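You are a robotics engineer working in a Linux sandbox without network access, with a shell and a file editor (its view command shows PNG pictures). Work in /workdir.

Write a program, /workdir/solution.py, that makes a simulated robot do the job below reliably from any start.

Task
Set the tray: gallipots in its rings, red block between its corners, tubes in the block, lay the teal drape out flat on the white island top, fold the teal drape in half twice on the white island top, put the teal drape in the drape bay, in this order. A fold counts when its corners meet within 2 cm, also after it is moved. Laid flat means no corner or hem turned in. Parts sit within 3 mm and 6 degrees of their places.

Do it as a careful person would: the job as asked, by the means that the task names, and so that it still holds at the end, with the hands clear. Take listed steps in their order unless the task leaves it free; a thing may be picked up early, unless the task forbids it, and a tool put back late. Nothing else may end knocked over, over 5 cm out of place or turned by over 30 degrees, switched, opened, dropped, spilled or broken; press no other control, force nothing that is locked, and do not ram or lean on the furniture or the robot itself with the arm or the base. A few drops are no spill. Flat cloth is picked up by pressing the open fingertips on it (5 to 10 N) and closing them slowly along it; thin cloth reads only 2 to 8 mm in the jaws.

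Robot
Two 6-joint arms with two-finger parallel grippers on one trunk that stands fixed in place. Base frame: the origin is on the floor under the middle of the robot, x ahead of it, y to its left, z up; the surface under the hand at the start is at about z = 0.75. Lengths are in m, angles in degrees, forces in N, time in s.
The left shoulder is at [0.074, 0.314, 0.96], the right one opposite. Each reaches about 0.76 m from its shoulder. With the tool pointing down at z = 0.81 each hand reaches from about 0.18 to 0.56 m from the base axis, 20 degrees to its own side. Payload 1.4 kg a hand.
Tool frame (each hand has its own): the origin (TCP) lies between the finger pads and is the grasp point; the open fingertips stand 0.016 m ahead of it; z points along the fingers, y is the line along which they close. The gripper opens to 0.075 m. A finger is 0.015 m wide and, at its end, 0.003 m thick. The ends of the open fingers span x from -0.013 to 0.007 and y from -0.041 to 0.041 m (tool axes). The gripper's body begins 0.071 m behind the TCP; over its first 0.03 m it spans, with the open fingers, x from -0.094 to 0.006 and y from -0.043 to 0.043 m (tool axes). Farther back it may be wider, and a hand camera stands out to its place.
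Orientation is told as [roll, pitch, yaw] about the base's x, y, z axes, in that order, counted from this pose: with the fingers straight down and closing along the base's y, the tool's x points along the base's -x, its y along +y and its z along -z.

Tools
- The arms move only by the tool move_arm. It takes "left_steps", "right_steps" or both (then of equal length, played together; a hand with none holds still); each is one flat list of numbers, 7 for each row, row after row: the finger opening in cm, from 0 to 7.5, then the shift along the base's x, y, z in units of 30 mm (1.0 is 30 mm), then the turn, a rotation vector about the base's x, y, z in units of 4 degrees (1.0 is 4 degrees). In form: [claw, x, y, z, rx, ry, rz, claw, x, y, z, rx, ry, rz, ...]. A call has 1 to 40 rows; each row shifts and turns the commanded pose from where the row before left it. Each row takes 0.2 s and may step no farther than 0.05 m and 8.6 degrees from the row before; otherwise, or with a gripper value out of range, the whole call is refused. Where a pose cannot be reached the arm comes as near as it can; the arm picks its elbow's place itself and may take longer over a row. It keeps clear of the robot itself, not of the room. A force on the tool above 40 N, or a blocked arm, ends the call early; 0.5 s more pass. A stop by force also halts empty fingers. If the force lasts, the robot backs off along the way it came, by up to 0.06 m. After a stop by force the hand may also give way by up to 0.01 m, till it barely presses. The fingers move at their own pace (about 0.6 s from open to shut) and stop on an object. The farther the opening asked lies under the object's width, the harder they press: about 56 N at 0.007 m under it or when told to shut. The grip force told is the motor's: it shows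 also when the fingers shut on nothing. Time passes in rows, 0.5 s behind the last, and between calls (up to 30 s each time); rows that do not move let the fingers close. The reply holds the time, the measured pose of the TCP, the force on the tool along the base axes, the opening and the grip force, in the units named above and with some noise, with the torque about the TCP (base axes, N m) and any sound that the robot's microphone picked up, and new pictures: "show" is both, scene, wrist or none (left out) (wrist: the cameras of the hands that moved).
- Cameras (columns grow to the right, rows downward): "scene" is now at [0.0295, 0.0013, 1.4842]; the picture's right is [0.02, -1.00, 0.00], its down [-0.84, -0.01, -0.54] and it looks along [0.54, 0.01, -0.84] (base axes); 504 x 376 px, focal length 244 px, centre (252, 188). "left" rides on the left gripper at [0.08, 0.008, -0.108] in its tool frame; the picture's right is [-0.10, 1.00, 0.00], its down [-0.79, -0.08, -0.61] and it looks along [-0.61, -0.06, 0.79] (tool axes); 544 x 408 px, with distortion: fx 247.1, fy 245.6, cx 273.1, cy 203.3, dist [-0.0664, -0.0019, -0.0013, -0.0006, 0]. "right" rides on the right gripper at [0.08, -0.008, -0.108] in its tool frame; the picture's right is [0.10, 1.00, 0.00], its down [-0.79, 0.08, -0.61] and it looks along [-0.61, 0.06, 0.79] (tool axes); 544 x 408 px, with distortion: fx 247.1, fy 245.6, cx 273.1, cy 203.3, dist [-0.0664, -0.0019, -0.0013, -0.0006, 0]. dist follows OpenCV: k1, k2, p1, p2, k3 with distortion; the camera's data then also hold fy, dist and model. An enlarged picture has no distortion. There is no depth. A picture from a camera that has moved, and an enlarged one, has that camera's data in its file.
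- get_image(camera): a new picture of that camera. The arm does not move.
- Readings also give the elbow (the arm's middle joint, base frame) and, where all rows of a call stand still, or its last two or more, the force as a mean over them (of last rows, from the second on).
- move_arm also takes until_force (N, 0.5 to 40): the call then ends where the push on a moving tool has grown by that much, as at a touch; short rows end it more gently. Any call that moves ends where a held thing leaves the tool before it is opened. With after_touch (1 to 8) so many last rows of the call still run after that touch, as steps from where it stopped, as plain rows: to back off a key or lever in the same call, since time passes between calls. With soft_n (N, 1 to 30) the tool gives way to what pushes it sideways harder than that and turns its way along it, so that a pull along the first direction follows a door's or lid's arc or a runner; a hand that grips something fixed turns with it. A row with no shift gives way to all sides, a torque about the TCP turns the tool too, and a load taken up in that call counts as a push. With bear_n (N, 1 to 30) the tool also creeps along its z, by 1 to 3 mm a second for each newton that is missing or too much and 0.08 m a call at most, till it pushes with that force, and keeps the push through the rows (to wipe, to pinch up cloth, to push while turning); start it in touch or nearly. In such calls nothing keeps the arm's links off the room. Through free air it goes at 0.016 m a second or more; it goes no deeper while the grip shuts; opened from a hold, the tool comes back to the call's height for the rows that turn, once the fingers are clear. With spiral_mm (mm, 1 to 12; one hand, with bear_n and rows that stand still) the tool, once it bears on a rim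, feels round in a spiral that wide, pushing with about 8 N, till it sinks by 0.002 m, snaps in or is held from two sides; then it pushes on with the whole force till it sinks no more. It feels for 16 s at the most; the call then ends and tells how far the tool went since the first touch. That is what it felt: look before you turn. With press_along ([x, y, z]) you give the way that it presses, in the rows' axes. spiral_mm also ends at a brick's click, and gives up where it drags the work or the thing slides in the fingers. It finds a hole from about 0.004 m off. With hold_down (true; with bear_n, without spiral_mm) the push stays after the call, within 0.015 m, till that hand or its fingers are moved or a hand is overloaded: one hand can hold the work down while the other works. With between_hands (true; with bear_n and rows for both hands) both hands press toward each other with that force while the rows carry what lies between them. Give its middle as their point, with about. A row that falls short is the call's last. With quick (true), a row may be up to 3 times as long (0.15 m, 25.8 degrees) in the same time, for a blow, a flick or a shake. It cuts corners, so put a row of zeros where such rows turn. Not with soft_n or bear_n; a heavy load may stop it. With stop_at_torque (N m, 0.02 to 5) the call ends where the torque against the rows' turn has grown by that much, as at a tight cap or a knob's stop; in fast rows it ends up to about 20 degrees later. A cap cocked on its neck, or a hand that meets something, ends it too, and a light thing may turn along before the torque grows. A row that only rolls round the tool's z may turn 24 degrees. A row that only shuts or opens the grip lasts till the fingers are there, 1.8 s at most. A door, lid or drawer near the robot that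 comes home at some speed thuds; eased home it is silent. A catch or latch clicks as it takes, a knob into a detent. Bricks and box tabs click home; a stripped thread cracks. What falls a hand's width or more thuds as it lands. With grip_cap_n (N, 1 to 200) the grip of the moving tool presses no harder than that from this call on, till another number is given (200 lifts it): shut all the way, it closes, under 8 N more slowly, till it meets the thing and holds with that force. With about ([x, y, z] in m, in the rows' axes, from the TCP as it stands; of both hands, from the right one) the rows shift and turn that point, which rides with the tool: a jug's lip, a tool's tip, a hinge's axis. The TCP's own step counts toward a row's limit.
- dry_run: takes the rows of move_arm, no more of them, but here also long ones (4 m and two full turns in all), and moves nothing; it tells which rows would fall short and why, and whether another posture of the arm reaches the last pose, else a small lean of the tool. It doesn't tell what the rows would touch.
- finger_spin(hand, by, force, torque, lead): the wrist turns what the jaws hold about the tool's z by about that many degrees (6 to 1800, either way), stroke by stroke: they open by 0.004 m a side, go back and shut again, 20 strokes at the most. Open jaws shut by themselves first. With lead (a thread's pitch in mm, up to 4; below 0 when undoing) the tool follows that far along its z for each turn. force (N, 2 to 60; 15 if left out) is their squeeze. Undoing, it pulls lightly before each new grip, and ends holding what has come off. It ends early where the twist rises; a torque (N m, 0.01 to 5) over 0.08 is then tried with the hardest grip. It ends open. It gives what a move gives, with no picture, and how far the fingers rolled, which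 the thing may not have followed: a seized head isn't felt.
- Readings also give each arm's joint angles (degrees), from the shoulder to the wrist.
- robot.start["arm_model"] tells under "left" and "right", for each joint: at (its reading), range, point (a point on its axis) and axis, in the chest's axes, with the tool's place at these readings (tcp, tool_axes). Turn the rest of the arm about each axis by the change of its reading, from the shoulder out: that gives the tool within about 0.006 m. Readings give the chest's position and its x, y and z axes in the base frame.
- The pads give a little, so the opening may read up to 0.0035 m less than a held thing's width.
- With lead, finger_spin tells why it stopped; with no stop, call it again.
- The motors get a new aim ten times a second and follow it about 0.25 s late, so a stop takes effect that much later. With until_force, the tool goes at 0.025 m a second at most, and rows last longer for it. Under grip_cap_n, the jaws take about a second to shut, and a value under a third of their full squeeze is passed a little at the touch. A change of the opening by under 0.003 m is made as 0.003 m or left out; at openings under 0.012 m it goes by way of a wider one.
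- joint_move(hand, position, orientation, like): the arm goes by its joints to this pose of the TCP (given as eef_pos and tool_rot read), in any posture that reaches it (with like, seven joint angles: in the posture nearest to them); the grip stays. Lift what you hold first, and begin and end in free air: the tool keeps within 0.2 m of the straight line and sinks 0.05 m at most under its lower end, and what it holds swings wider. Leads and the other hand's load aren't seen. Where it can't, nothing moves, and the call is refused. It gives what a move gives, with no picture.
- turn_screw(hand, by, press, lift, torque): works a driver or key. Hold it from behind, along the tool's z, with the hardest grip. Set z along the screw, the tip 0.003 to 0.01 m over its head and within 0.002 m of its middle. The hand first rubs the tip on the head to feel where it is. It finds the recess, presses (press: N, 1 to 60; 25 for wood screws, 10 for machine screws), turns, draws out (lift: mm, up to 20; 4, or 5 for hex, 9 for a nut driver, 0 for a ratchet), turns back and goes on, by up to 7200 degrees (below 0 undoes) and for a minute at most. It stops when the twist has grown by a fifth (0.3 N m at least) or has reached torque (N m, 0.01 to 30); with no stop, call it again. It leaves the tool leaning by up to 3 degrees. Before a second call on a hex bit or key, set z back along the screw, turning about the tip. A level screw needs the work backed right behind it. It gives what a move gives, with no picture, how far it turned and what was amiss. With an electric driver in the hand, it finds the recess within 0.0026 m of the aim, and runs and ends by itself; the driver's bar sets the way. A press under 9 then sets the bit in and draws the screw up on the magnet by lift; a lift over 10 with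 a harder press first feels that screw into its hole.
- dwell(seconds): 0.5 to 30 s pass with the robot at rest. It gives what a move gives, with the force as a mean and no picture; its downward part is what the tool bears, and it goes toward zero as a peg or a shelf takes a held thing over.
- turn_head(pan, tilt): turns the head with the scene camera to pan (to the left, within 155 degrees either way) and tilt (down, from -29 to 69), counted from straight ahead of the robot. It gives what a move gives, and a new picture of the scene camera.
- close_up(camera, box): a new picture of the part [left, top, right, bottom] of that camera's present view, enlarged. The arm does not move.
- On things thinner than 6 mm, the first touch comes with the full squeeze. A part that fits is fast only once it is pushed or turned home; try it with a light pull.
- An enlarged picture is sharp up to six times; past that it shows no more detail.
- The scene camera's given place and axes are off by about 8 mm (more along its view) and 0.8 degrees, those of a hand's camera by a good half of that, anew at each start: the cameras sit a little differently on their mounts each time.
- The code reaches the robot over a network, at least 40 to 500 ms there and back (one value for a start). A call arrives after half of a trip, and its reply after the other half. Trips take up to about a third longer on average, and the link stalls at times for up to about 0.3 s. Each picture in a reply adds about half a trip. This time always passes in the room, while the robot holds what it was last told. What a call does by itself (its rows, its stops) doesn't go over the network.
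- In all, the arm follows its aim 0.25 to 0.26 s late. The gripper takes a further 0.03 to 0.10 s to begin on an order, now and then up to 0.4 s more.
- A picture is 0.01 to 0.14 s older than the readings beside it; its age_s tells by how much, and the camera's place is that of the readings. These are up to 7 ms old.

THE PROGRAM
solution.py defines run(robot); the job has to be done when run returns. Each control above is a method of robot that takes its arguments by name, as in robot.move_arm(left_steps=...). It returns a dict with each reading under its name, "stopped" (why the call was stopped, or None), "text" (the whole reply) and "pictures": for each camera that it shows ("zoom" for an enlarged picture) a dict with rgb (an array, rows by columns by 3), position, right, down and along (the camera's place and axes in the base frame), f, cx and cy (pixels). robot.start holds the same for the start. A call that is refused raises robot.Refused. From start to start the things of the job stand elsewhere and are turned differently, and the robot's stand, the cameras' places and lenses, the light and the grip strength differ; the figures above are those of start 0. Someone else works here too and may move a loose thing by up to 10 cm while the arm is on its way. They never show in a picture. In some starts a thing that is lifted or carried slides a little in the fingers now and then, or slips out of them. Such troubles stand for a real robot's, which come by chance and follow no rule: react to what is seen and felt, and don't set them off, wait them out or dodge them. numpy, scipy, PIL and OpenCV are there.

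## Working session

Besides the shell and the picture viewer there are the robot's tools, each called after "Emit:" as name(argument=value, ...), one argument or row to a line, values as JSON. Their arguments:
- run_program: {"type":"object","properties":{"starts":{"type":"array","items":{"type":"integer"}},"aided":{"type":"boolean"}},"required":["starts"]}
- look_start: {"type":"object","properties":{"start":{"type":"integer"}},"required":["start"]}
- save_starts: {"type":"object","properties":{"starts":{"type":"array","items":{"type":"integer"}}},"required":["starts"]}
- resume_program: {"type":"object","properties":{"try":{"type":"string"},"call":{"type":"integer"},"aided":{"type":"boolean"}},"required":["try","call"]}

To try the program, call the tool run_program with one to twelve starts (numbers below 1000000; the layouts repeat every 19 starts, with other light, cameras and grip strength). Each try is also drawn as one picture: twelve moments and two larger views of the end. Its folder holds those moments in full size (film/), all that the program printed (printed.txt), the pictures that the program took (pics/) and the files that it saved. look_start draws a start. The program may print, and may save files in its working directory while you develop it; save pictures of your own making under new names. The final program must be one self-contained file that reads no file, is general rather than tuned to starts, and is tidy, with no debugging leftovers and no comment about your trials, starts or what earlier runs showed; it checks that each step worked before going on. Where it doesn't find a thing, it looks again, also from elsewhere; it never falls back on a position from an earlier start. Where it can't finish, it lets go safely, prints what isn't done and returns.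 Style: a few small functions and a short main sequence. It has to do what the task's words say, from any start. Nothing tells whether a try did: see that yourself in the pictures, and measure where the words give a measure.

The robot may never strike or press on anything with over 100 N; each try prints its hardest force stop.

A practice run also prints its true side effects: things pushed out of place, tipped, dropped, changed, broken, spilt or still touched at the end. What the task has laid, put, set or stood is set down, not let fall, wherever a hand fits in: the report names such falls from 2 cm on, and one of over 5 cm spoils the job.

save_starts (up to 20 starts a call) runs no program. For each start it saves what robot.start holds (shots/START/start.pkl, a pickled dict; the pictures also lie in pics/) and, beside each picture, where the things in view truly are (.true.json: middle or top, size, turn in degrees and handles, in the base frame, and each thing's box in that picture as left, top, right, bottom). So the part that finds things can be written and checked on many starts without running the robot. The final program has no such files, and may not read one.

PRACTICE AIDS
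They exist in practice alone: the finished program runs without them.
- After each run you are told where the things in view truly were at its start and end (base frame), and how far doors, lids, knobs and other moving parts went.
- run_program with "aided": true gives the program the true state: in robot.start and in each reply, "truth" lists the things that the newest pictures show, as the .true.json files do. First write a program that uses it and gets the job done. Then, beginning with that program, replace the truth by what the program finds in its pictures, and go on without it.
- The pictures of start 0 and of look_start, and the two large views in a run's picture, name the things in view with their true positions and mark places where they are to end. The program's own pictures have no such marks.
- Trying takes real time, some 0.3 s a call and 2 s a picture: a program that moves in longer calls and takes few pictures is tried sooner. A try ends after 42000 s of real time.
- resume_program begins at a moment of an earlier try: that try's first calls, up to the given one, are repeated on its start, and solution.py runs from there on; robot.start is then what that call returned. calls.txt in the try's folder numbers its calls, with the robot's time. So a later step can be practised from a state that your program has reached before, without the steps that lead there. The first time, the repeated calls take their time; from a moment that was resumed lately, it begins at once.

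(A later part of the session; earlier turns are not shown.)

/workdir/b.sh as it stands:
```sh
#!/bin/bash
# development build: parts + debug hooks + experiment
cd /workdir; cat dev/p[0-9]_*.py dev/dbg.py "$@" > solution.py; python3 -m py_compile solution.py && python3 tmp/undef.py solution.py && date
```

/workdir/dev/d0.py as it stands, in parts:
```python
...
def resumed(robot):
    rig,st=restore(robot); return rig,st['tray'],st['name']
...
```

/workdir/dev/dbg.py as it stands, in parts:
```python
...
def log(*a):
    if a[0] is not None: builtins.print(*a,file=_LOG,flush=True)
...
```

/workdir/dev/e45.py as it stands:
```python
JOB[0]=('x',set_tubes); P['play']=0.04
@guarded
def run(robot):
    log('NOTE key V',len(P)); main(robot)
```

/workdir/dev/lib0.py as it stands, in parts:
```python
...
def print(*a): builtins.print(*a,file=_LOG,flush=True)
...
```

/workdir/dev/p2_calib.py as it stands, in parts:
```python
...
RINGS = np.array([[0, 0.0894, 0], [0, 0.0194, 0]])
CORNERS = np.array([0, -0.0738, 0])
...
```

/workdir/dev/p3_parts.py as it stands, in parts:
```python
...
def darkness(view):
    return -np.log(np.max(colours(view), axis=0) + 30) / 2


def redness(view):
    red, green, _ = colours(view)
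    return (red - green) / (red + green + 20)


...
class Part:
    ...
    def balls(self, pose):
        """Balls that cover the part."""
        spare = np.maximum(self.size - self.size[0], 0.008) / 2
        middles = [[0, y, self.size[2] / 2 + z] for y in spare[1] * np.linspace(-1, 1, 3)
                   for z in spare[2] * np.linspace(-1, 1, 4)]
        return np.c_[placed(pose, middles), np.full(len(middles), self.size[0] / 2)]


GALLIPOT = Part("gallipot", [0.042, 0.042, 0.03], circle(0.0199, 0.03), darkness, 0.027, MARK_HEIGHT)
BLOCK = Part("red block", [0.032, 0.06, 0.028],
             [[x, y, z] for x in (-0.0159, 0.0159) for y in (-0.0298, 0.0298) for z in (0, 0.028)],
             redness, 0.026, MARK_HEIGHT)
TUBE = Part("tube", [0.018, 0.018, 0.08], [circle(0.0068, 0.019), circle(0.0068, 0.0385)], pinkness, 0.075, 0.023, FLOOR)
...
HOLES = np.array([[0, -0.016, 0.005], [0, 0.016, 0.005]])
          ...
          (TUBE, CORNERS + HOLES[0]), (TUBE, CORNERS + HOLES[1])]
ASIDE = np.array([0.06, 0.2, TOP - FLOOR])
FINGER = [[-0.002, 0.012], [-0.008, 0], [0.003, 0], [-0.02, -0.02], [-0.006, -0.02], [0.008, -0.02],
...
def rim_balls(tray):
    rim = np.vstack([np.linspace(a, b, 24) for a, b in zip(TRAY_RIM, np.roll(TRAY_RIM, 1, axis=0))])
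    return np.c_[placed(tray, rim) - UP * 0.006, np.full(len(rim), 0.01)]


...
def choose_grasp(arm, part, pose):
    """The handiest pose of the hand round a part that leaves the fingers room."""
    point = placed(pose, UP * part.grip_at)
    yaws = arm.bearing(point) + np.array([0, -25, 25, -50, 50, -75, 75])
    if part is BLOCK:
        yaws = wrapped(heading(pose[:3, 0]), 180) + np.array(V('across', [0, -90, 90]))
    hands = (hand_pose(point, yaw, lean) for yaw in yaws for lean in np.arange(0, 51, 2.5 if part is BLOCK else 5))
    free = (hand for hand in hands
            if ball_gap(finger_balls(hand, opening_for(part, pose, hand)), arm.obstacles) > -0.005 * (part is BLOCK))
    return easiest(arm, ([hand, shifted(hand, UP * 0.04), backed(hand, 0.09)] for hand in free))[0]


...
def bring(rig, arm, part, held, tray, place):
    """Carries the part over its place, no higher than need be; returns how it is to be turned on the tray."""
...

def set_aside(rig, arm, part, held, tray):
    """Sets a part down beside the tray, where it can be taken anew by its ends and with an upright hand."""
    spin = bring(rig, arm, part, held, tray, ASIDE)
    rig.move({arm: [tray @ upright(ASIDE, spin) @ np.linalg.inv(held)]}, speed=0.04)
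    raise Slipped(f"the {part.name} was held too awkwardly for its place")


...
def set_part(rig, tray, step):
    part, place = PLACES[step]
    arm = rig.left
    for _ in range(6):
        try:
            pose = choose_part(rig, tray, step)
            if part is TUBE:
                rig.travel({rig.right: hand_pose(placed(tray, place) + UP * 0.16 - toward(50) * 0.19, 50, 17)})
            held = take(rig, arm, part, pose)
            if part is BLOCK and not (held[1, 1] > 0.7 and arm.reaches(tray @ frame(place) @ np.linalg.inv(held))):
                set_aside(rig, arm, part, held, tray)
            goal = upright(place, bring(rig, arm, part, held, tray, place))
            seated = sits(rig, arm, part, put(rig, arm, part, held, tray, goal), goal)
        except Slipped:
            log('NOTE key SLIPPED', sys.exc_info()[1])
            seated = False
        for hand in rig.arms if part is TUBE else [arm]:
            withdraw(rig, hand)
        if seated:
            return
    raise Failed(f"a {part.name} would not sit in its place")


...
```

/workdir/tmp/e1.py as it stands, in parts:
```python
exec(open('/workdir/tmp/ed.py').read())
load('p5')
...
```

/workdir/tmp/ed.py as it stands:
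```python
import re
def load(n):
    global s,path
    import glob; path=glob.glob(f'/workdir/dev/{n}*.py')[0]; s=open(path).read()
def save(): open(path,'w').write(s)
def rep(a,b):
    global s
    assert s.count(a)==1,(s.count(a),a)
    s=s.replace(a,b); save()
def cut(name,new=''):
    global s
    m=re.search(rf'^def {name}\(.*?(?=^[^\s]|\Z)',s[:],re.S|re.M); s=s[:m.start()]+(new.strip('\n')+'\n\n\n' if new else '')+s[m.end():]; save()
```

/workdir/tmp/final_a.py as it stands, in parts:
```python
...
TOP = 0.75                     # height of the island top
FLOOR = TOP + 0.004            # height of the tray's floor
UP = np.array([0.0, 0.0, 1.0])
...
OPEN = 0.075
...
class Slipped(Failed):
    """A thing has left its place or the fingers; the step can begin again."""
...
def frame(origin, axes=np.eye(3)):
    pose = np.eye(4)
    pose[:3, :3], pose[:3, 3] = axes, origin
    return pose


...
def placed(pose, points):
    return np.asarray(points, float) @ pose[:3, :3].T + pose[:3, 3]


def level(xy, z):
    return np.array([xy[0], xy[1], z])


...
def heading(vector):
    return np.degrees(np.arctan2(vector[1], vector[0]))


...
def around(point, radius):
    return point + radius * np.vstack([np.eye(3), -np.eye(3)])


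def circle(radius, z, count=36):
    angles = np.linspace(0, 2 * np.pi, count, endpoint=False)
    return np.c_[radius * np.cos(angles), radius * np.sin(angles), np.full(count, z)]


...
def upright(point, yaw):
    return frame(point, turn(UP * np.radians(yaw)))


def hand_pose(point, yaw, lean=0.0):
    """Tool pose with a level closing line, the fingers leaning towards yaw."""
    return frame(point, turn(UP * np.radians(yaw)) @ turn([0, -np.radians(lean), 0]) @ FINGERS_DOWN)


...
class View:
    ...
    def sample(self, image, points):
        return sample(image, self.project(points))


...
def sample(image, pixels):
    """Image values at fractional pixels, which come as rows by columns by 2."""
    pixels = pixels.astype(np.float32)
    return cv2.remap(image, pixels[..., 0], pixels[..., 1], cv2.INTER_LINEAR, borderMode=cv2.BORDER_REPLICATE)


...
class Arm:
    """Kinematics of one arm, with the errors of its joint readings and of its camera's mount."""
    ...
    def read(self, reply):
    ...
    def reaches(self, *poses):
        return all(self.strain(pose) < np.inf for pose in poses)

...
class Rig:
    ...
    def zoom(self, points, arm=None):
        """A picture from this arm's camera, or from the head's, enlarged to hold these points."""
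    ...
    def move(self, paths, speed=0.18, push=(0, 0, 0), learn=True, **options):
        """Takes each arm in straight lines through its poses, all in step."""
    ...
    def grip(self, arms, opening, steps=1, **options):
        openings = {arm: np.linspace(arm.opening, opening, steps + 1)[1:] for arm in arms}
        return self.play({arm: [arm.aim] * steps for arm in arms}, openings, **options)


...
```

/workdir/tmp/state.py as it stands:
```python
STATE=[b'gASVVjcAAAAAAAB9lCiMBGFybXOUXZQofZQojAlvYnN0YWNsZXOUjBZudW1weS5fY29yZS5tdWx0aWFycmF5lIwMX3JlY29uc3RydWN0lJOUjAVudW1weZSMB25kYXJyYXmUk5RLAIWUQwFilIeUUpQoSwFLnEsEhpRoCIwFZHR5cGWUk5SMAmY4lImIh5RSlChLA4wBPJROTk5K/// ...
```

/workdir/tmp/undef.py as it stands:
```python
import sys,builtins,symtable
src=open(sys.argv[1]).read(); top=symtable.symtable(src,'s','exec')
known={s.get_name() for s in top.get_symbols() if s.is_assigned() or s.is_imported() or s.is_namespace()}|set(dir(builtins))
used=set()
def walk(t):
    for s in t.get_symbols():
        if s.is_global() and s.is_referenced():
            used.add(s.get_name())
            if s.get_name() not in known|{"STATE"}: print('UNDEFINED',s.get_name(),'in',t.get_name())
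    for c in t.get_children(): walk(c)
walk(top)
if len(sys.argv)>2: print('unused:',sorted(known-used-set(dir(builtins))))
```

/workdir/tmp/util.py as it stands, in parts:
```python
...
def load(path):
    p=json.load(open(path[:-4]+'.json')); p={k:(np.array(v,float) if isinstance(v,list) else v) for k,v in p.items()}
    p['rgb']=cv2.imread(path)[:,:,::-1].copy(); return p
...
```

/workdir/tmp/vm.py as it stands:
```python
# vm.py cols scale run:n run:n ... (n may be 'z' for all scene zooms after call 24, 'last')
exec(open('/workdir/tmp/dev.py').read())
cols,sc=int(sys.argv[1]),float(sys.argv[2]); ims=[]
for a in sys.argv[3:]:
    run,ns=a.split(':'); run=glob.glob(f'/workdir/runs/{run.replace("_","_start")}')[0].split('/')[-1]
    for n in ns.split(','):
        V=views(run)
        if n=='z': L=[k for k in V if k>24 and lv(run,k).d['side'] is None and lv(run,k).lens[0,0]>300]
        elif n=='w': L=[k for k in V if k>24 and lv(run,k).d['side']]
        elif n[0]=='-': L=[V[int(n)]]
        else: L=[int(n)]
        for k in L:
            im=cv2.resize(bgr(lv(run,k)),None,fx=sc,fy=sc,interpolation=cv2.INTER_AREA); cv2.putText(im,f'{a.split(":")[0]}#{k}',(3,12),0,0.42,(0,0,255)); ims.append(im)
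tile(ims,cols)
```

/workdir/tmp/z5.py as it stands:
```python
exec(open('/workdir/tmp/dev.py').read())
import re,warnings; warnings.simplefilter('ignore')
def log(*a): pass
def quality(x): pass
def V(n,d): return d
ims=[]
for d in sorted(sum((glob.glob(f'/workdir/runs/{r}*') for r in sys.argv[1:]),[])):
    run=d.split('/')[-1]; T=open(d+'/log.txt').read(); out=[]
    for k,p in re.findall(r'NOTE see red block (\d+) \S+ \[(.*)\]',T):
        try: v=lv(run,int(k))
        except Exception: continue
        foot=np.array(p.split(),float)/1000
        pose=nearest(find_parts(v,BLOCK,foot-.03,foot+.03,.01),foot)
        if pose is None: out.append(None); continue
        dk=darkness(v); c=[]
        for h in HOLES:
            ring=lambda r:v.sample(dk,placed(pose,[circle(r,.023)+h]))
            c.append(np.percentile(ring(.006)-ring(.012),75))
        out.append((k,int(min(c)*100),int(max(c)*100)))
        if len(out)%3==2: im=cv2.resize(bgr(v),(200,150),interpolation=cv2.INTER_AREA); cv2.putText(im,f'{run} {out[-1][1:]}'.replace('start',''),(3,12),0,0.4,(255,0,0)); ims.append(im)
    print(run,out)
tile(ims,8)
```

```bash
cd /workdir && cat > tmp/z6.py <<'EOF'
exec(open('/workdir/tmp/dev.py').read())
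st=pickle.load(open(sorted(glob.glob('/workdir/shots/*/start.pkl'))[0],'rb')); arm=Arm('left',st)
for t in ((.428,.18),(.428,.08),(.478,.13),(.478,.23),(.428,.23)):
    tray=frame(level(t,FLOOR)); arm.obstacles=np.vstack([rim_balls(tray),*[GALLIPOT.balls(tray@frame(r)) for r in RINGS]])
    for a in ((.06,.2),(0,.2),(-.04,.2),(-.08,.2)):
        p=level(np.add(t,a),TOP+.028)
        print(t,a,[l for l in range(-40,75,5) if arm.reaches(hand_pose(p,0,l))])
EOF
python3 tmp/z6.py; python3 - <<'EOF'
import json,glob
for s in range(19):
    f=glob.glob(f'/workdir/shots/{s}/pics/*scene.true.json')
    if not f: continue
    d=json.load(open(f[0])); 
    if s==0: print(str(d)[:600])
EOF
```

```text
(0.428, 0.18) (0.06, 0.2) [-10, -5, 0, 5, 10, 15, 20, 25, 30, 35, 40, 45, 50]
(0.428, 0.18) (0, 0.2) [-20, -15, -10, -5, 0, 5, 10, 15, 20, 25, 30, 35, 40, 45, 50]
(0.428, 0.18) (-0.04, 0.2) [-25, -20, -15, -10, -5, 0, 5, 10, 15, 20, 25, 30, 35, 40, 45, 50]
(0.428, 0.18) (-0.08, 0.2) [-35, -30, -25, -20, -15, -10, -5, 0, 5, 10, 15, 20, 25, 30, 35, 40, 45, 50]
(0.428, 0.08) (0.06, 0.2) [-10, -5, 0, 5, 10, 15, 20, 25, 30, 35, 40, 45, 50]
(0.428, 0.08) (0, 0.2) [-20, -15, -10, -5, 0, 5, 10, 15, 20, 25, 30, 35, 40, 45, 50]
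(0.428, 0.08) (-0.04, 0.2) [-30, -25, -20, -15, -10, -5, 0, 5, 10, 15, 20, 25, 30, 35, 40, 45, 50]
(0.428, 0.08) (-0.08, 0.2) [-35, -30, -25, -20, -15, -10, -5, 0, 5, 10, 15, 20, 25, 30, 35, 40, 45]
(0.478, 0.13) (0.06, 0.2) [0, 5, 10, 15, 20, 25, 30, 35, 40, 45, 50]
(0.478, 0.13) (0, 0.2) [-10, -5, 0, 5, 10, 15, 20, 25, 30, 35, 40, 45, 50]
(0.478, 0.13) (-0.04, 0.2) [-20, -15, -10, -5, 0, 5, 10, 15, 20, 25, 30, 35, 40, 45, 50]
(0.478, 0.13) (-0.08, 0.2) [-25, -20, -15, -10, -5, 0, 5, 10, 15, 20, 25, 30, 35, 40, 45, 50]
(0.478, 0.23) (0.06, 0.2) [5, 10, 15, 20, 25, 30, 35, 40, 45, 50]
(0.478, 0.23) (0, 0.2) [-10, -5, 0, 5, 10, 15, 20, 25, 30, 35, 40, 45, 50]
(0.478, 0.23) (-0.04, 0.2) [-15, -10, -5, 0, 5, 10, 15, 20, 25, 30, 35, 40, 45, 50]
(0.478, 0.23) (-0.08, 0.2) [-25, -20, -15, -10, -5, 0, 5, 10, 15, 20, 25, 30, 35, 40, 45, 50]
(0.428, 0.23) (0.06, 0.2) [-5, 0, 5, 10, 15, 20, 25, 30, 35, 40, 45, 50]
(0.428, 0.23) (0, 0.2) [-20, -15, -10, -5, 0, 5, 10, 15, 20, 25, 30, 35, 40, 45, 50]
(0.428, 0.23) (-0.04, 0.2) [-25, -20, -15, -10, -5, 0, 5, 10, 15, 20, 25, 30, 35, 40, 45, 50]
(0.428, 0.23) (-0.08, 0.2) [-30, -25, -20, -15, -10, -5, 0, 5, 10, 15, 20, 25, 30, 35, 40, 45, 50]
{'time_s': 0.0, 'things': [{'name': 'steel gallipot', 'centre': [0.287, 0.375, 0.765], 'size': [0.042, 0.042, 0.03], 'yaw': -32.0, 'tilt': 0, 'foot_top_z': [0.75, 0.78], 'box': [122, 235, 140, 251]}, {'name': 'steel gallipot', 'centre': [0.36, 0.375, 0.765], 'size': [0.042, 0.042, 0.03], 'yaw': -90.0, 'tilt': 0, 'foot_top_z': [0.75, 0.78], 'box': [129, 213, 146, 229]}, {'name': 'red tube block', 'centre': [0.425, 0.362, 0.764], 'size': [0.06, 0.032, 0.028], 'yaw': -100.0, 'tilt': 0, 'foot_top_z': [0.75, 0.778], 'box': [135, 196, 159, 211]}, {'name': 'flushing tube', 'centre': [0.519, 0.37, 0.7
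```

```bash
cd /workdir && python3 - <<'EOF'
import json,glob,numpy as np
for s in range(19):
    f=glob.glob(f'/workdir/shots/{s}/pics/*scene.true.json')
    if not f: continue
    d=json.load(open(f[0]))['things']; t=[x for x in d if 'tray' in x['name']][0]; c=np.array(t.get('centre',t.get('top')))[:2]
    print(s,[(x['name'].split()[-1][:4],((np.array(x['centre'][:2])-c)*1000).round().astype(int).tolist()) for x in d if 'centre' in x and np.linalg.norm(np.array(x['centre'][:2])-c)<.45 and x is not t and 'drape' not in x['name']])
EOF
```

```text
0 [('gall', [-141, 195]), ('gall', [-68, 195]), ('bloc', [-3, 182]), ('tube', [91, 190]), ('tube', [133, 177]), ('draw', [-68, -65]), ('stan', [112, 183])]
1 [('gall', [-146, 197]), ('gall', [-84, 171]), ('bloc', [1, 196]), ('tube', [68, 206]), ('tube', [112, 207]), ('stan', [90, 207]), ('draw', [-68, -65])]
2 [('gall', [-142, 222]), ('gall', [-58, 197]), ('bloc', [56, 196]), ('tube', [145, 184]), ('tube', [184, 205]), ('draw', [-68, -65]), ('stan', [165, 194])]
3 [('gall', [-164, 193]), ('gall', [-79, 219]), ('bloc', [53, 191]), ('tube', [151, 217]), ('tube', [195, 220]), ('draw', [-68, -65])]
4 [('gall', [-172, 178]), ('gall', [-40, 198]), ('bloc', [19, 201]), ('tube', [75, 215]), ('tube', [119, 215]), ('draw', [-68, -65]), ('stan', [97, 215])]
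5 [('gall', [-181, 206]), ('gall', [-87, 179]), ('bloc', [27, 195]), ('tube', [100, 197]), ('tube', [141, 213]), ('draw', [-68, -65])]
6 [('gall', [-143, 220]), ('gall', [-71, 214]), ('bloc', [0, 213]), ('tube', [64, 207]), ('tube', [108, 205]), ('draw', [-68, -65]), ('stan', [86, 206])]
7 [('gall', [-186, 217]), ('gall', [-124, 172]), ('bloc', [-9, 201]), ('tube', [117, 219]), ('tube', [160, 210]), ('draw', [-68, -65])]
8 [('gall', [-180, 181]), ('gall', [-57, 191]), ('bloc', [66, 213]), ('tube', [152, 197]), ('tube', [193, 215]), ('draw', [-68, -65]), ('stan', [172, 206])]
9 [('gall', [-133, 226]), ('gall', [-67, 203]), ('bloc', [7, 199]), ('tube', [101, 175]), ('tube', [143, 186]), ('draw', [-68, -65]), ('stan', [122, 181])]
10 [('gall', [-155, 182]), ('gall', [-57, 170]), ('bloc', [19, 207]), ('tube', [93, 212]), ('tube', [137, 205]), ('draw', [-68, -65]), ('stan', [115, 209])]
11 [('gall', [-168, 191]), ('gall', [-78, 181]), ('bloc', [37, 189]), ('tube', [153, 192]), ('tube', [195, 177]), ('stan', [174, 184]), ('draw', [-68, -65])]
12 [('gall', [-145, 198]), ('gall', [-33, 206]), ('bloc', [34, 218]), ('tube', [155, 176]), ('tube', [199, 177]), ('draw', [-68, -65])]
13 [('gall', [-181, 224]), ('gall', [-67, 178]), ('bloc', [4, 198]), ('tube', [88, 186]), ('tube', [127, 207]), ('draw', [-68, -65]), ('stan', [107, 197])]
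14 [('gall', [-131, 181]), ('gall', [-47, 175]), ('bloc', [63, 195]), ('tube', [136, 214]), ('tube', [180, 212]), ('draw', [-68, -65]), ('stan', [158, 213])]
15 [('gall', [-144, 177]), ('gall', [-68, 207]), ('bloc', [9, 186]), ('tube', [70, 203]), ('tube', [114, 196]), ('draw', [-68, -65]), ('stan', [92, 199])]
16 [('gall', [-166, 183]), ('gall', [-57, 205]), ('bloc', [16, 204]), ('tube', [105, 173]), ('tube', [149, 178]), ('draw', [-68, -65])]
17 [('gall', [-158, 204]), ('gall', [-90, 216]), ('bloc', [5, 183]), ('tube', [76, 181]), ('tube', [118, 193]), ('stan', [97, 187]), ('draw', [-68, -65])]
18 [('gall', [-164, 214]), ('gall', [-89, 203]), ('bloc', [35, 184]), ('tube', [131, 199]), ('tube', [173, 212]), ('draw', [-68, -65])]
```

```bash
cd /workdir && python3 - <<'EOF'
exec(open('/workdir/tmp/ed.py').read())
load('p3')
rep("ASIDE = np.array([0.06, 0.2, TOP - FLOOR])","ASIDE = np.array([-0.05, 0.2, TOP - FLOOR])    # a place beside the tray that is free once the gallipots are set")
cut('set_aside','''
def shows_holes(rig, arm, pose):
    """Whether the block, in this pose, has its holes on top."""
    view = rig.zoom(around(placed(pose, UP * 0.02), 0.05), arm)
    inner, outer = (view.sample(darkness(view) + redness(view), placed(pose, HOLES[:, None] + circle(radius, TUBE.sunk)))
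                    for radius in (0.006, 0.012))
    log('NOTE key holes', view.n, np.percentile(inner - outer, 85).round(2))
    return np.percentile(inner - outer, 85) > 0.1


def check_block(rig, arm, held, tray):
    """Sets the block aside, to be taken anew, if it is held awkwardly; if it lies on its side, rolls it over there."""
    by_ends = held[1, 1] > 0.7 and held[2, 2] < -0.85
    toppled = by_ends and not shows_holes(rig, arm, arm.pose @ held)
    if by_ends and not toppled and arm.reaches(tray @ frame(CORNERS) @ np.linalg.inv(held)):
        return
    pose = tray @ upright(ASIDE, bring(rig, arm, BLOCK, held, tray, ASIDE))
    rig.move({arm: [pose @ np.linalg.inv(held)]}, speed=0.04)
    for opening, lean in ((OPEN, -15), (0, 50)) if toppled else ():
        rig.grip([arm], opening)
        rig.move({arm: [hand_pose(placed(pose, UP * 0.028), heading(tray[:3, 0]), lean)]}, speed=0.04)
    raise Slipped("the red block was held too awkwardly for its place")
''')
rep('''            if part is BLOCK and not (held[1, 1] > 0.7 and arm.reaches(tray @ frame(place) @ np.linalg.inv(held))):
                set_aside(rig, arm, part, held, tray)
''','''            if part is BLOCK:
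                check_block(rig, arm, held, tray)
''')
rep('''    hands = (hand_pose(point, yaw, lean) for yaw in yaws for lean in np.arange(0, 51, 2.5 if part is BLOCK else 5))
''','''    tilts = [(yaw, lean) for yaw in yaws for lean in np.arange(0, 51, 2.5 if part is BLOCK else 5)]
    hands = (hand_pose(point, *tilt) for tilt in sorted(tilts, key=lambda tilt: tilt[1] > 40))
''')
rep('''    arm = rig.left
    for _ in range(6):''','''    arm = rig.left
    for _ in range(8):''')
EOF
cat r.sh; grep -n "def resumed" -A28 dev/d0.py; sed -n 183,194p runs/157_start193/log.txt | cut -c1-200; sed -n 108,120p runs/157_start193/calls.txt | cut -c1-120
```

```text
#!/bin/bash
# resume build: r.sh 065_2:fold1,065_0:46 files...
cd /workdir; python3 - "$1" <<'PY'
import sys,base64,pickle,re,glob,numpy as np
L=[]
for item in sys.argv[1].split(','):
    r,d=item.split(':'); r=r.replace('_','_start')
    if d.isdigit():
        v=pickle.load(open(f'runs/{r}/view_{int(d):03d}.pkl','rb')); casts={}
        for f in sorted(glob.glob(f'runs/{r}/view_*.pkl')):
            w=pickle.load(open(f,'rb')); casts[w['side'] or 'scene']=w['cast']
            if len(casts)==3: break
        o=v['state'][0]['obstacles']; x=o[72,:3]-o[0,:3]; x/=np.linalg.norm(x); T=np.eye(4); T[:3,:3]=np.c_[x,np.cross([0,0,1],x),[0,0,1]]; T[:3,3]=o[0,:3]-T[:3,:3]@[-0.057,0.13,0.010]
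        st=dict(arms=v['state'],head=v['head'],casts=casts,n=int(d),tray=T)
    else: st=pickle.load(open(f'runs/{r}/{d}.pkl','rb'))
    st['name']=d; st['run']=r
    m=re.search(rf"^{st['n']} ([0-9.]+)",open(f'runs/{r}/calls.txt').read(),re.M); st['time']=float(m.group(1)) if m else 0
    L.append(base64.b64encode(pickle.dumps(st))); print(r,d,'call',st['n'],st['time'])
open('tmp/state.py','w').write(f'STATE={L!r}\n')
PY
shift; ./b.sh tmp/state.py "$@"
46:def resumed(robot):
47-    rig,st=restore(robot); return rig,st['tray'],st['name']
48-def chain(rig,tray,*steps):
49-    for f in steps: f(rig,tray); stage(rig,tray,f.__name__)
50-LAYOUTS={0: [0.434, -0.245], 1: [0.413, -0.225], 2: [0.353, -0.274], 3: [0.429, -0.178], 4: [0.443, -0.259], 5: [0.461, -0.187], 6: [0.432, -0.176], 7: [0.428, -0.198], 8: [0.418, -0.247], 9: [0.462, -0.344], 10: [0.485, -0.261], 11: [0.469, -0.171], 12: [0.436, -0.18], 13: [0.36, -0.146], 14: [0.379, -0.332], 15: [0.414, -0.339], 16: [0.407, -0.274], 17: [0.376, -0.252], 18: [0.411, -0.253]}
51-def layout(robot):
52-    c=np.array([t for t in robot.start['truth'] if t['name']=='teal drape'][0]['centre'][:2])
53-    return min(LAYOUTS,key=lambda k:np.linalg.norm(c-LAYOUTS[k]))
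54-main=run; run=guarded(main)
55-def peek_held(fold):
56-    h=fold.holds[1]
57-    if fold.length<0.4: log('PEEKG',fold.rig.zoom(h.tip+np.outer([-0.06,0.06],[1,1,0])).n)
NOTE width 0.0599 lean 5.0 J3 53.0
#111 move_arm t=138.5 | l n=3 at [0.5183 0.4261 0.7971] err [-3.3 -1.4 -7.5][ 0.1  0.4  0.9 -0.5  0.   0.1] F[-5.4  0.1 -2.8] w=0.0599 g=16.0 
#112 move_arm t=140.0 | l n=16 at [0.4828 0.3748 0.8298] err [156.  227.6   2.3][-34.2  26.  -42.7  16.9  -4.1 -41.8] F[ 2.8  0.4 -0.2] w=0.0507 g=0.2  stopped in row 5 (left hand): the held thing lef
NOTE key SLIPPED the red block is not in the fingers
#113 move_arm t=141.0 | l n=1 at [0.4824 0.3751 0.829 ] err [155.6 227.9   1.5][-34.3  26.  -42.7  16.9  -4.2 -41.8] F[ 1.2  0.7 -0.3] w=0.0647 g=0.1 
#114 move_arm t=141.9 | l n=2 at [0.479  0.3764 0.8742] err [-1.5  0.9 -0.6][-0.2 -0.5  1.  -0.7 -0.   0.1] F[ 1.3  0.1 -1. ] w=0.0647 g=0.1 
#115 move_arm t=144.7 | l n=11 at [0.1685 0.5293 0.9434] err [-1.7 -0.7  3.5][-0.2 -0.6 -0.2  0.6 -0.1 -0.5] F[-0.1 -1.2 -1.1] w=0.0647 g=0.1 
#116 turn_head t=145.8 {'pan': -6, 'tilt': 58}
#117 close_up t=None {'camera': 'scene', 'box': [57, 132, 240, 269]}
NOTE survey [2, 1, 2]
#118 move_arm t=149.5 | l n=13 at [0.5549 0.4161 0.8647] err [-1.9  0.8  0.9][-0.2 -0.8  1.2 -0.7 -0.3  0. ] F[-7.9 -1.4 -0.8] w=0.0748 g=0.1 
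#119 close_up t=None {'camera': 'left', 'box': [194, 42, 336, 149]}
108 134.8 s move_arm
109 134.9 s close_up
110 137.2 s move_arm
111 138.5 s move_arm
112 140.0 s move_arm
113 141.0 s move_arm
114 141.9 s move_arm
115 144.7 s move_arm
116 145.8 s turn_head
117 145.9 s close_up
118 149.5 s move_arm
119 149.6 s close_up
120 151.2 s move_arm
```

```bash
cd /workdir && sed -i 's/dk=darkness(v); c=\[\]/dk=darkness(v)+redness(v); c=[]/; s/c.append(np.percentile(ring(.006)-ring(.012),75))/c.append(ring(.006)-ring(.012))/; s/out.append((k,int(min(c)\*100),int(max(c)\*100)))/out.append((int(np.percentile(c,85)*100),))/' tmp/z5.py && python3 tmp/z5.py 153 156 157 137 132 | sed 's/[(),]//g' | tr '\n' ' '; cat > dev/e51.py <<'EOF'
@guarded
def run(robot):
    rig,tray,name=resumed(robot); log('NOTE key tray',tray.round(3).tolist())
    for step in (2,3,4): set_part(rig,tray,step)
EOF
./r.sh 157_193:117 dev/d0.py dev/e51.py; ls runs/157_start193/*.pkl | grep -v view; python3 -c "
import pickle,base64
exec(open('tmp/state.py').read()); print(pickle.loads(base64.b64decode(STATE[0]))['tray'].round(4)); print(pickle.load(open('runs/157_start193/part1.pkl','rb'))['tray'].round(4))"
```

```text
132_start126 [37 60 44 66 70 42 35 48 54] 132_start127 [67 85 95] 132_start128 [53 73 76] 132_start129 [42 59 52] 132_start130 [45 55 51] 132_start131 [52 71 80] 132_start132 [46 62 56] 132_start133 [59 78 72] 132_start134 [76 96 100] 132_start135 [70 84 84] 132_start136 [54 65 57] 132_start137 [58 76 80] 137_start138 [50 70 77] 137_start139 [57 77 84] 137_start140 [39 53 50] 137_start141 [59 73 82] 137_start142 [39 52 53] 137_start143 [34 47 40] 137_start144 [37 58 31] 137_start145 [43 68 55] 137_start146 [63 86 94] 137_start147 [49 68 62] 137_start148 [45 57 46] 137_start149 [37 49 47] 157_start193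 117 call 117 145.9
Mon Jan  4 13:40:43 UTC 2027
runs/157_start193/part0.pkl
runs/157_start193/part1.pkl
runs/157_start193/part2.pkl
[[ 0.9999 -0.011   0.      0.3278]
 [ 0.011   0.9999  0.      0.2339]
 [ 0.      0.      1.      0.754 ]
 [ 0.      0.      0.      1.    ]]
[[ 0.9999 -0.011   0.      0.3278]
 [ 0.011   0.9999  0.      0.2339]
 [ 0.      0.      1.      0.754 ]
 [ 0.      0.      0.      1.    ]]Traceback (most recent call last):
  File "/workdir/tmp/z5.py", line 8, in <module>
    run=d.split('/')[-1]; T=open(d+'/log.txt').read(); out=[]
                            ~~~~^^^^^^^^^^^^^^
FileNotFoundError: [Errno 2] No such file or directory: '/workdir/runs/153_start181/log.txt'
```

Emit:
resume_program(
  try="157_start193",
  call=117,
  aided=true,
)

```text
start 193: the program ran to its end; ended at 158 s after 15 calls; force stops 0; side effects: et block is still touched; picture: runs/158_start193/film.png
truly, at the start (base frame, m): steel gallipot middle [0.314, 0.423, 0.765], turned 122.0 degrees; steel gallipot middle [0.399, 0.449, 0.765], turned -63.0 degrees; red tube block middle [0.531, 0.421, 0.764], turned -99.0 degrees; flushing tube middle [0.629, 0.447, 0.794], turned -86.0 degrees; flushing tube middle [0.673, 0.45, 0.794], turned -86.0 degrees; teal drape middle [0.429, -0.178, 0.756], its own corners [[0.363, -0.015, 0.751], [0.259, -0.352, 0.751], [0.479, -0.318, 0.751], [0.58, 0.004, 0.751]], 47% lying open; white island top top [0.525, -0.115, 0.75], turned -90.0 degrees; drape bay top [0.536, 0.23, 0.754], turned -90.0 degrees; transfer tray middle [0.478, 0.23, 0.76], turned -90.0 degrees; island labels drawer middle [0.41, 0.165, 0.617], slid to 0.0 (shut 0.0, open 0.361)
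truly, at the end (base frame, m): steel gallipot middle [0.35, 0.247, 0.769], turned 77.0 degrees; steel gallipot middle [0.351, 0.318, 0.769], turned -88.0 degrees; red tube block middle [0.588, 0.412, 0.788], turned -70.0 degrees; flushing tube middle [0.629, 0.447, 0.794], turned -86.0 degrees; flushing tube middle [0.673, 0.45, 0.794], turned -86.0 degrees; teal drape middle [0.429, -0.178, 0.756], its own corners [[0.363, -0.015, 0.751], [0.259, -0.352, 0.751], [0.479, -0.318, 0.751], [0.58, 0.004, 0.751]], 47% lying open; white island top top [0.525, -0.115, 0.75], turned -90.0 degrees; drape bay top [0.536, 0.23, 0.754], turned -90.0 degrees; white tube stand middle [0.651, 0.449, 0.763], turned -86.0 degrees; transfer tray middle [0.478, 0.23, 0.76], turned -90.0 degrees; island labels drawer middle [0.41, 0.165, 0.617], slid to 0.0 (shut 0.0, open 0.361); yellow carry incubator lid middle [0.379, -0.855, 0.913], turned to -0.0 degrees (shut 0.0, open 95.0); island denuding drawer middle [0.41, -0.445, 0.617], slid to 0.0 (shut 0.0, open 0.361); yellow carry incubator middle [0.39, -0.855, 0.838], turned 90.0 degrees
truly, parts that move: island labels drawer slides from 0 (shut) to 361 (open) mm: 0 at the start, 0 to 0 on the way, 0 at the end; island denuding drawer slides from 0 (shut) to 361 (open) mm: 0 at the start, 0 to 0 on the way, 0 at the end; island tissue drawer slides from 0 (shut) to 361 (open) mm: 0 at the start, 0 to 0 on the way, 0 at the end; yellow carry incubator lid turns from 0 (shut) to 95 (open) degrees: -0 at the start, -0 to -0 on the way, -0 at the end
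```

```bash
cd /workdir && tail -32 runs/158_start193/log.txt | cut -c1-220; python3 tmp/vm.py 4 0.7 158_193:119,121,124,125,126,127,128,129 2>&1 | tail -1
```

```text
#118 get_image t=None {'camera': 'left'} taken
#119 get_image t=None {'camera': 'right'} taken
#120 get_image t=None {'camera': 'scene'} taken
NOTE key tray [[1.0, -0.011, 0.0, 0.328], [0.011, 1.0, 0.0, 0.234], [0.0, 0.0, 1.0, 0.754], [0.0, 0.0, 0.0, 1.0]]
#121 turn_head t=147.3 {'pan': -6, 'tilt': 58}
#122 close_up t=None {'camera': 'scene', 'box': [57, 132, 240, 269]}
NOTE survey [2, 1, 2]
#123 move_arm t=151.0 | l n=13 at [0.5554 0.4158 0.8653] err [-1.4  0.7  1.5][-0.2 -0.6  0.7 -0.3 -0.2  0.1] F[-0.4  0.8  0.6] w=0.0748 g=0.0 
#124 close_up t=None {'camera': 'left', 'box': [190, 29, 340, 141]}
NOTE see red block 124 [45] [581.6 423.8 749.8]
#125 move_arm t=152.7 | l n=5 at [0.5748 0.4217 0.8087] err [ 0.5  0.3 -1.4][ 0.1  0.4 -0.6  0.4  0.6  0.3] F[-5.4 -0.9 -0.1] w=0.0748 g=0.0 
#126 close_up t=None {'camera': 'left', 'box': [167, 60, 362, 206]}
NOTE see red block 126 [49] [581.2 425.  752.1]
NOTE key obstacle l -0.009 127
#127 move_arm t=154.0 | l n=3 at [0.583  0.4245 0.7788] err [ 1.8 -0.7  0.8][ 0.2  0.2 -0.6  0.2  0.2 -0.1] F[ 1.4 -0.2  0.6] w=0.0748 g=0.0 
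NOTE key obstacle l -0.003 128
#128 move_arm t=154.8 | l n=1 at [0.5822 0.4247 0.7775] err [ 1.  -0.4 -0.5][-0.   0.1 -0.1 -0.2 -0.2 -0. ] F[ 4.8  0.2 -0.7] w=0.0748 g=0.1 
#129 close_up t=None {'camera': 'left', 'box': [151, 94, 380, 266]}
NOTE see red block 129 [41] [579.3 423.3 755.2]
NOTE key obstacle l -0.003 130
#130 move_arm t=156.9 | l n=1 at [0.5821 0.4251 0.777 ] err [ 0.9  0.1 -1. ][-0.1  0.2 -0.  -0.3 -0.5 -0.1] F[2.2 0.7 0.1] w=0.0599 g=15.5 {'grip_cap_n': 20}
NOTE width 0.0599 lean 25.0 J3 67.0
#131 move_arm t=158.3 | l n=4 at [0.5751 0.4212 0.8002] err [ -3.9  -2.  -11.7][0.1 1.1 0.1 0.2 0.  0.1] F[ 4.3  0.8 -4.2] w=0.0599 g=16.1 
#132 close_up t=None {'camera': 'left', 'box': [142, 104, 385, 286]}
NOTE key holes 132 0.05
NOTE FAILED Failed("a place is out of the left arm's reach") [('run', 2094), ('run', 2141), ('set_part', 1202), ('check_block', 1048), ('bring', 1020), ('easiest', 942)]
FileNotFoundError: [Errno 2] No such file or directory: '/workdir/runs/158_start193/view_125.pkl'
```

```bash
cd /workdir && python3 - <<'EOF'
exec(open('/workdir/tmp/ed.py').read())
load('p3')
rep("ASIDE = np.array([-0.05, 0.2,","ASIDE = np.array([0.09, 0.2,")
rep("inner - outer, 85) > 0.1","inner - outer, 85) > 0.14")
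EOF
./r.sh 157_193:117 dev/d0.py dev/e51.py
```

```text
157_start193 117 call 117 145.9
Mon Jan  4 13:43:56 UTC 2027
```

Emit:
resume_program(
  try="157_start193",
  call=117,
  aided=true,
)

```text
start 193: the program ran to its end; ended at 317 s after 144 calls; force stops 0; side effects: none; picture: runs/159_start193/film.png
truly, at the start (base frame, m): steel gallipot middle [0.314, 0.423, 0.765], turned 122.0 degrees; steel gallipot middle [0.399, 0.449, 0.765], turned -63.0 degrees; red tube block middle [0.531, 0.421, 0.764], turned -99.0 degrees; flushing tube middle [0.629, 0.447, 0.794], turned -86.0 degrees; flushing tube middle [0.673, 0.45, 0.794], turned -86.0 degrees; teal drape middle [0.429, -0.178, 0.756], its own corners [[0.363, -0.015, 0.751], [0.259, -0.352, 0.751], [0.479, -0.318, 0.751], [0.58, 0.004, 0.751]], 47% lying open; white island top top [0.525, -0.115, 0.75], turned -90.0 degrees; drape bay top [0.536, 0.23, 0.754], turned -90.0 degrees; transfer tray middle [0.478, 0.23, 0.76], turned -90.0 degrees; island labels drawer middle [0.41, 0.165, 0.617], slid to 0.0 (shut 0.0, open 0.361)
truly, at the end (base frame, m): steel gallipot middle [0.35, 0.247, 0.769], turned 77.0 degrees; steel gallipot middle [0.351, 0.318, 0.769], turned -88.0 degrees; red tube block middle [0.35, 0.155, 0.768], turned -91.0 degrees; flushing tube middle [0.35, 0.138, 0.799], turned -152.0 degrees; flushing tube middle [0.35, 0.17, 0.799], turned -147.0 degrees; teal drape middle [0.429, -0.178, 0.756], its own corners [[0.363, -0.015, 0.751], [0.259, -0.352, 0.751], [0.479, -0.318, 0.751], [0.58, 0.004, 0.751]], 47% lying open; white island top top [0.525, -0.115, 0.75], turned -90.0 degrees; drape bay top [0.536, 0.23, 0.754], turned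 -90.0 degrees; yellow carry incubator lid middle [0.379, -0.855, 0.913], turned to -0.0 degrees (shut 0.0, open 95.0); yellow carry incubator middle [0.39, -0.855, 0.838], turned 90.0 degrees; island denuding drawer middle [0.41, -0.445, 0.617], slid to 0.0 (shut 0.0, open 0.361); yellow carry incubator latch middle [0.497, -0.855, 0.933], turned to 0.0 degrees (shut 0.0, open 90.0); transfer tray middle [0.478, 0.23, 0.76], turned -90.0 degrees
truly, parts that move: island labels drawer slides from 0 (shut) to 361 (open) mm: 0 at the start, 0 to 0 on the way, 0 at the end; yellow carry incubator lid turns from 0 (shut) to 95 (open) degrees: -0 at the start, -0 to -0 on the way, -0 at the end; island denuding drawer slides from 0 (shut) to 361 (open) mm: 0 at the start, 0 to 0 on the way, 0 at the end; island tissue drawer slides from 0 (shut) to 361 (open) mm: 0 at the start, 0 to 0 on the way, 0 at the end; yellow carry incubator latch turns from 0 (shut) to 90 (open) degrees: 0 at the start, 0 to 0 on the way, 0 at the end
```

```bash
cd /workdir && grep -E "NOTE key (holes|SLIPPED)" runs/159_start193/log.txt
./b.sh dev/d0.py dev/e45.py
```

```text
NOTE key holes 131 0.04
NOTE key SLIPPED the red block was held too awkwardly for its place
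NOTE key holes 152 0.46
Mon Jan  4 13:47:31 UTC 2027
```

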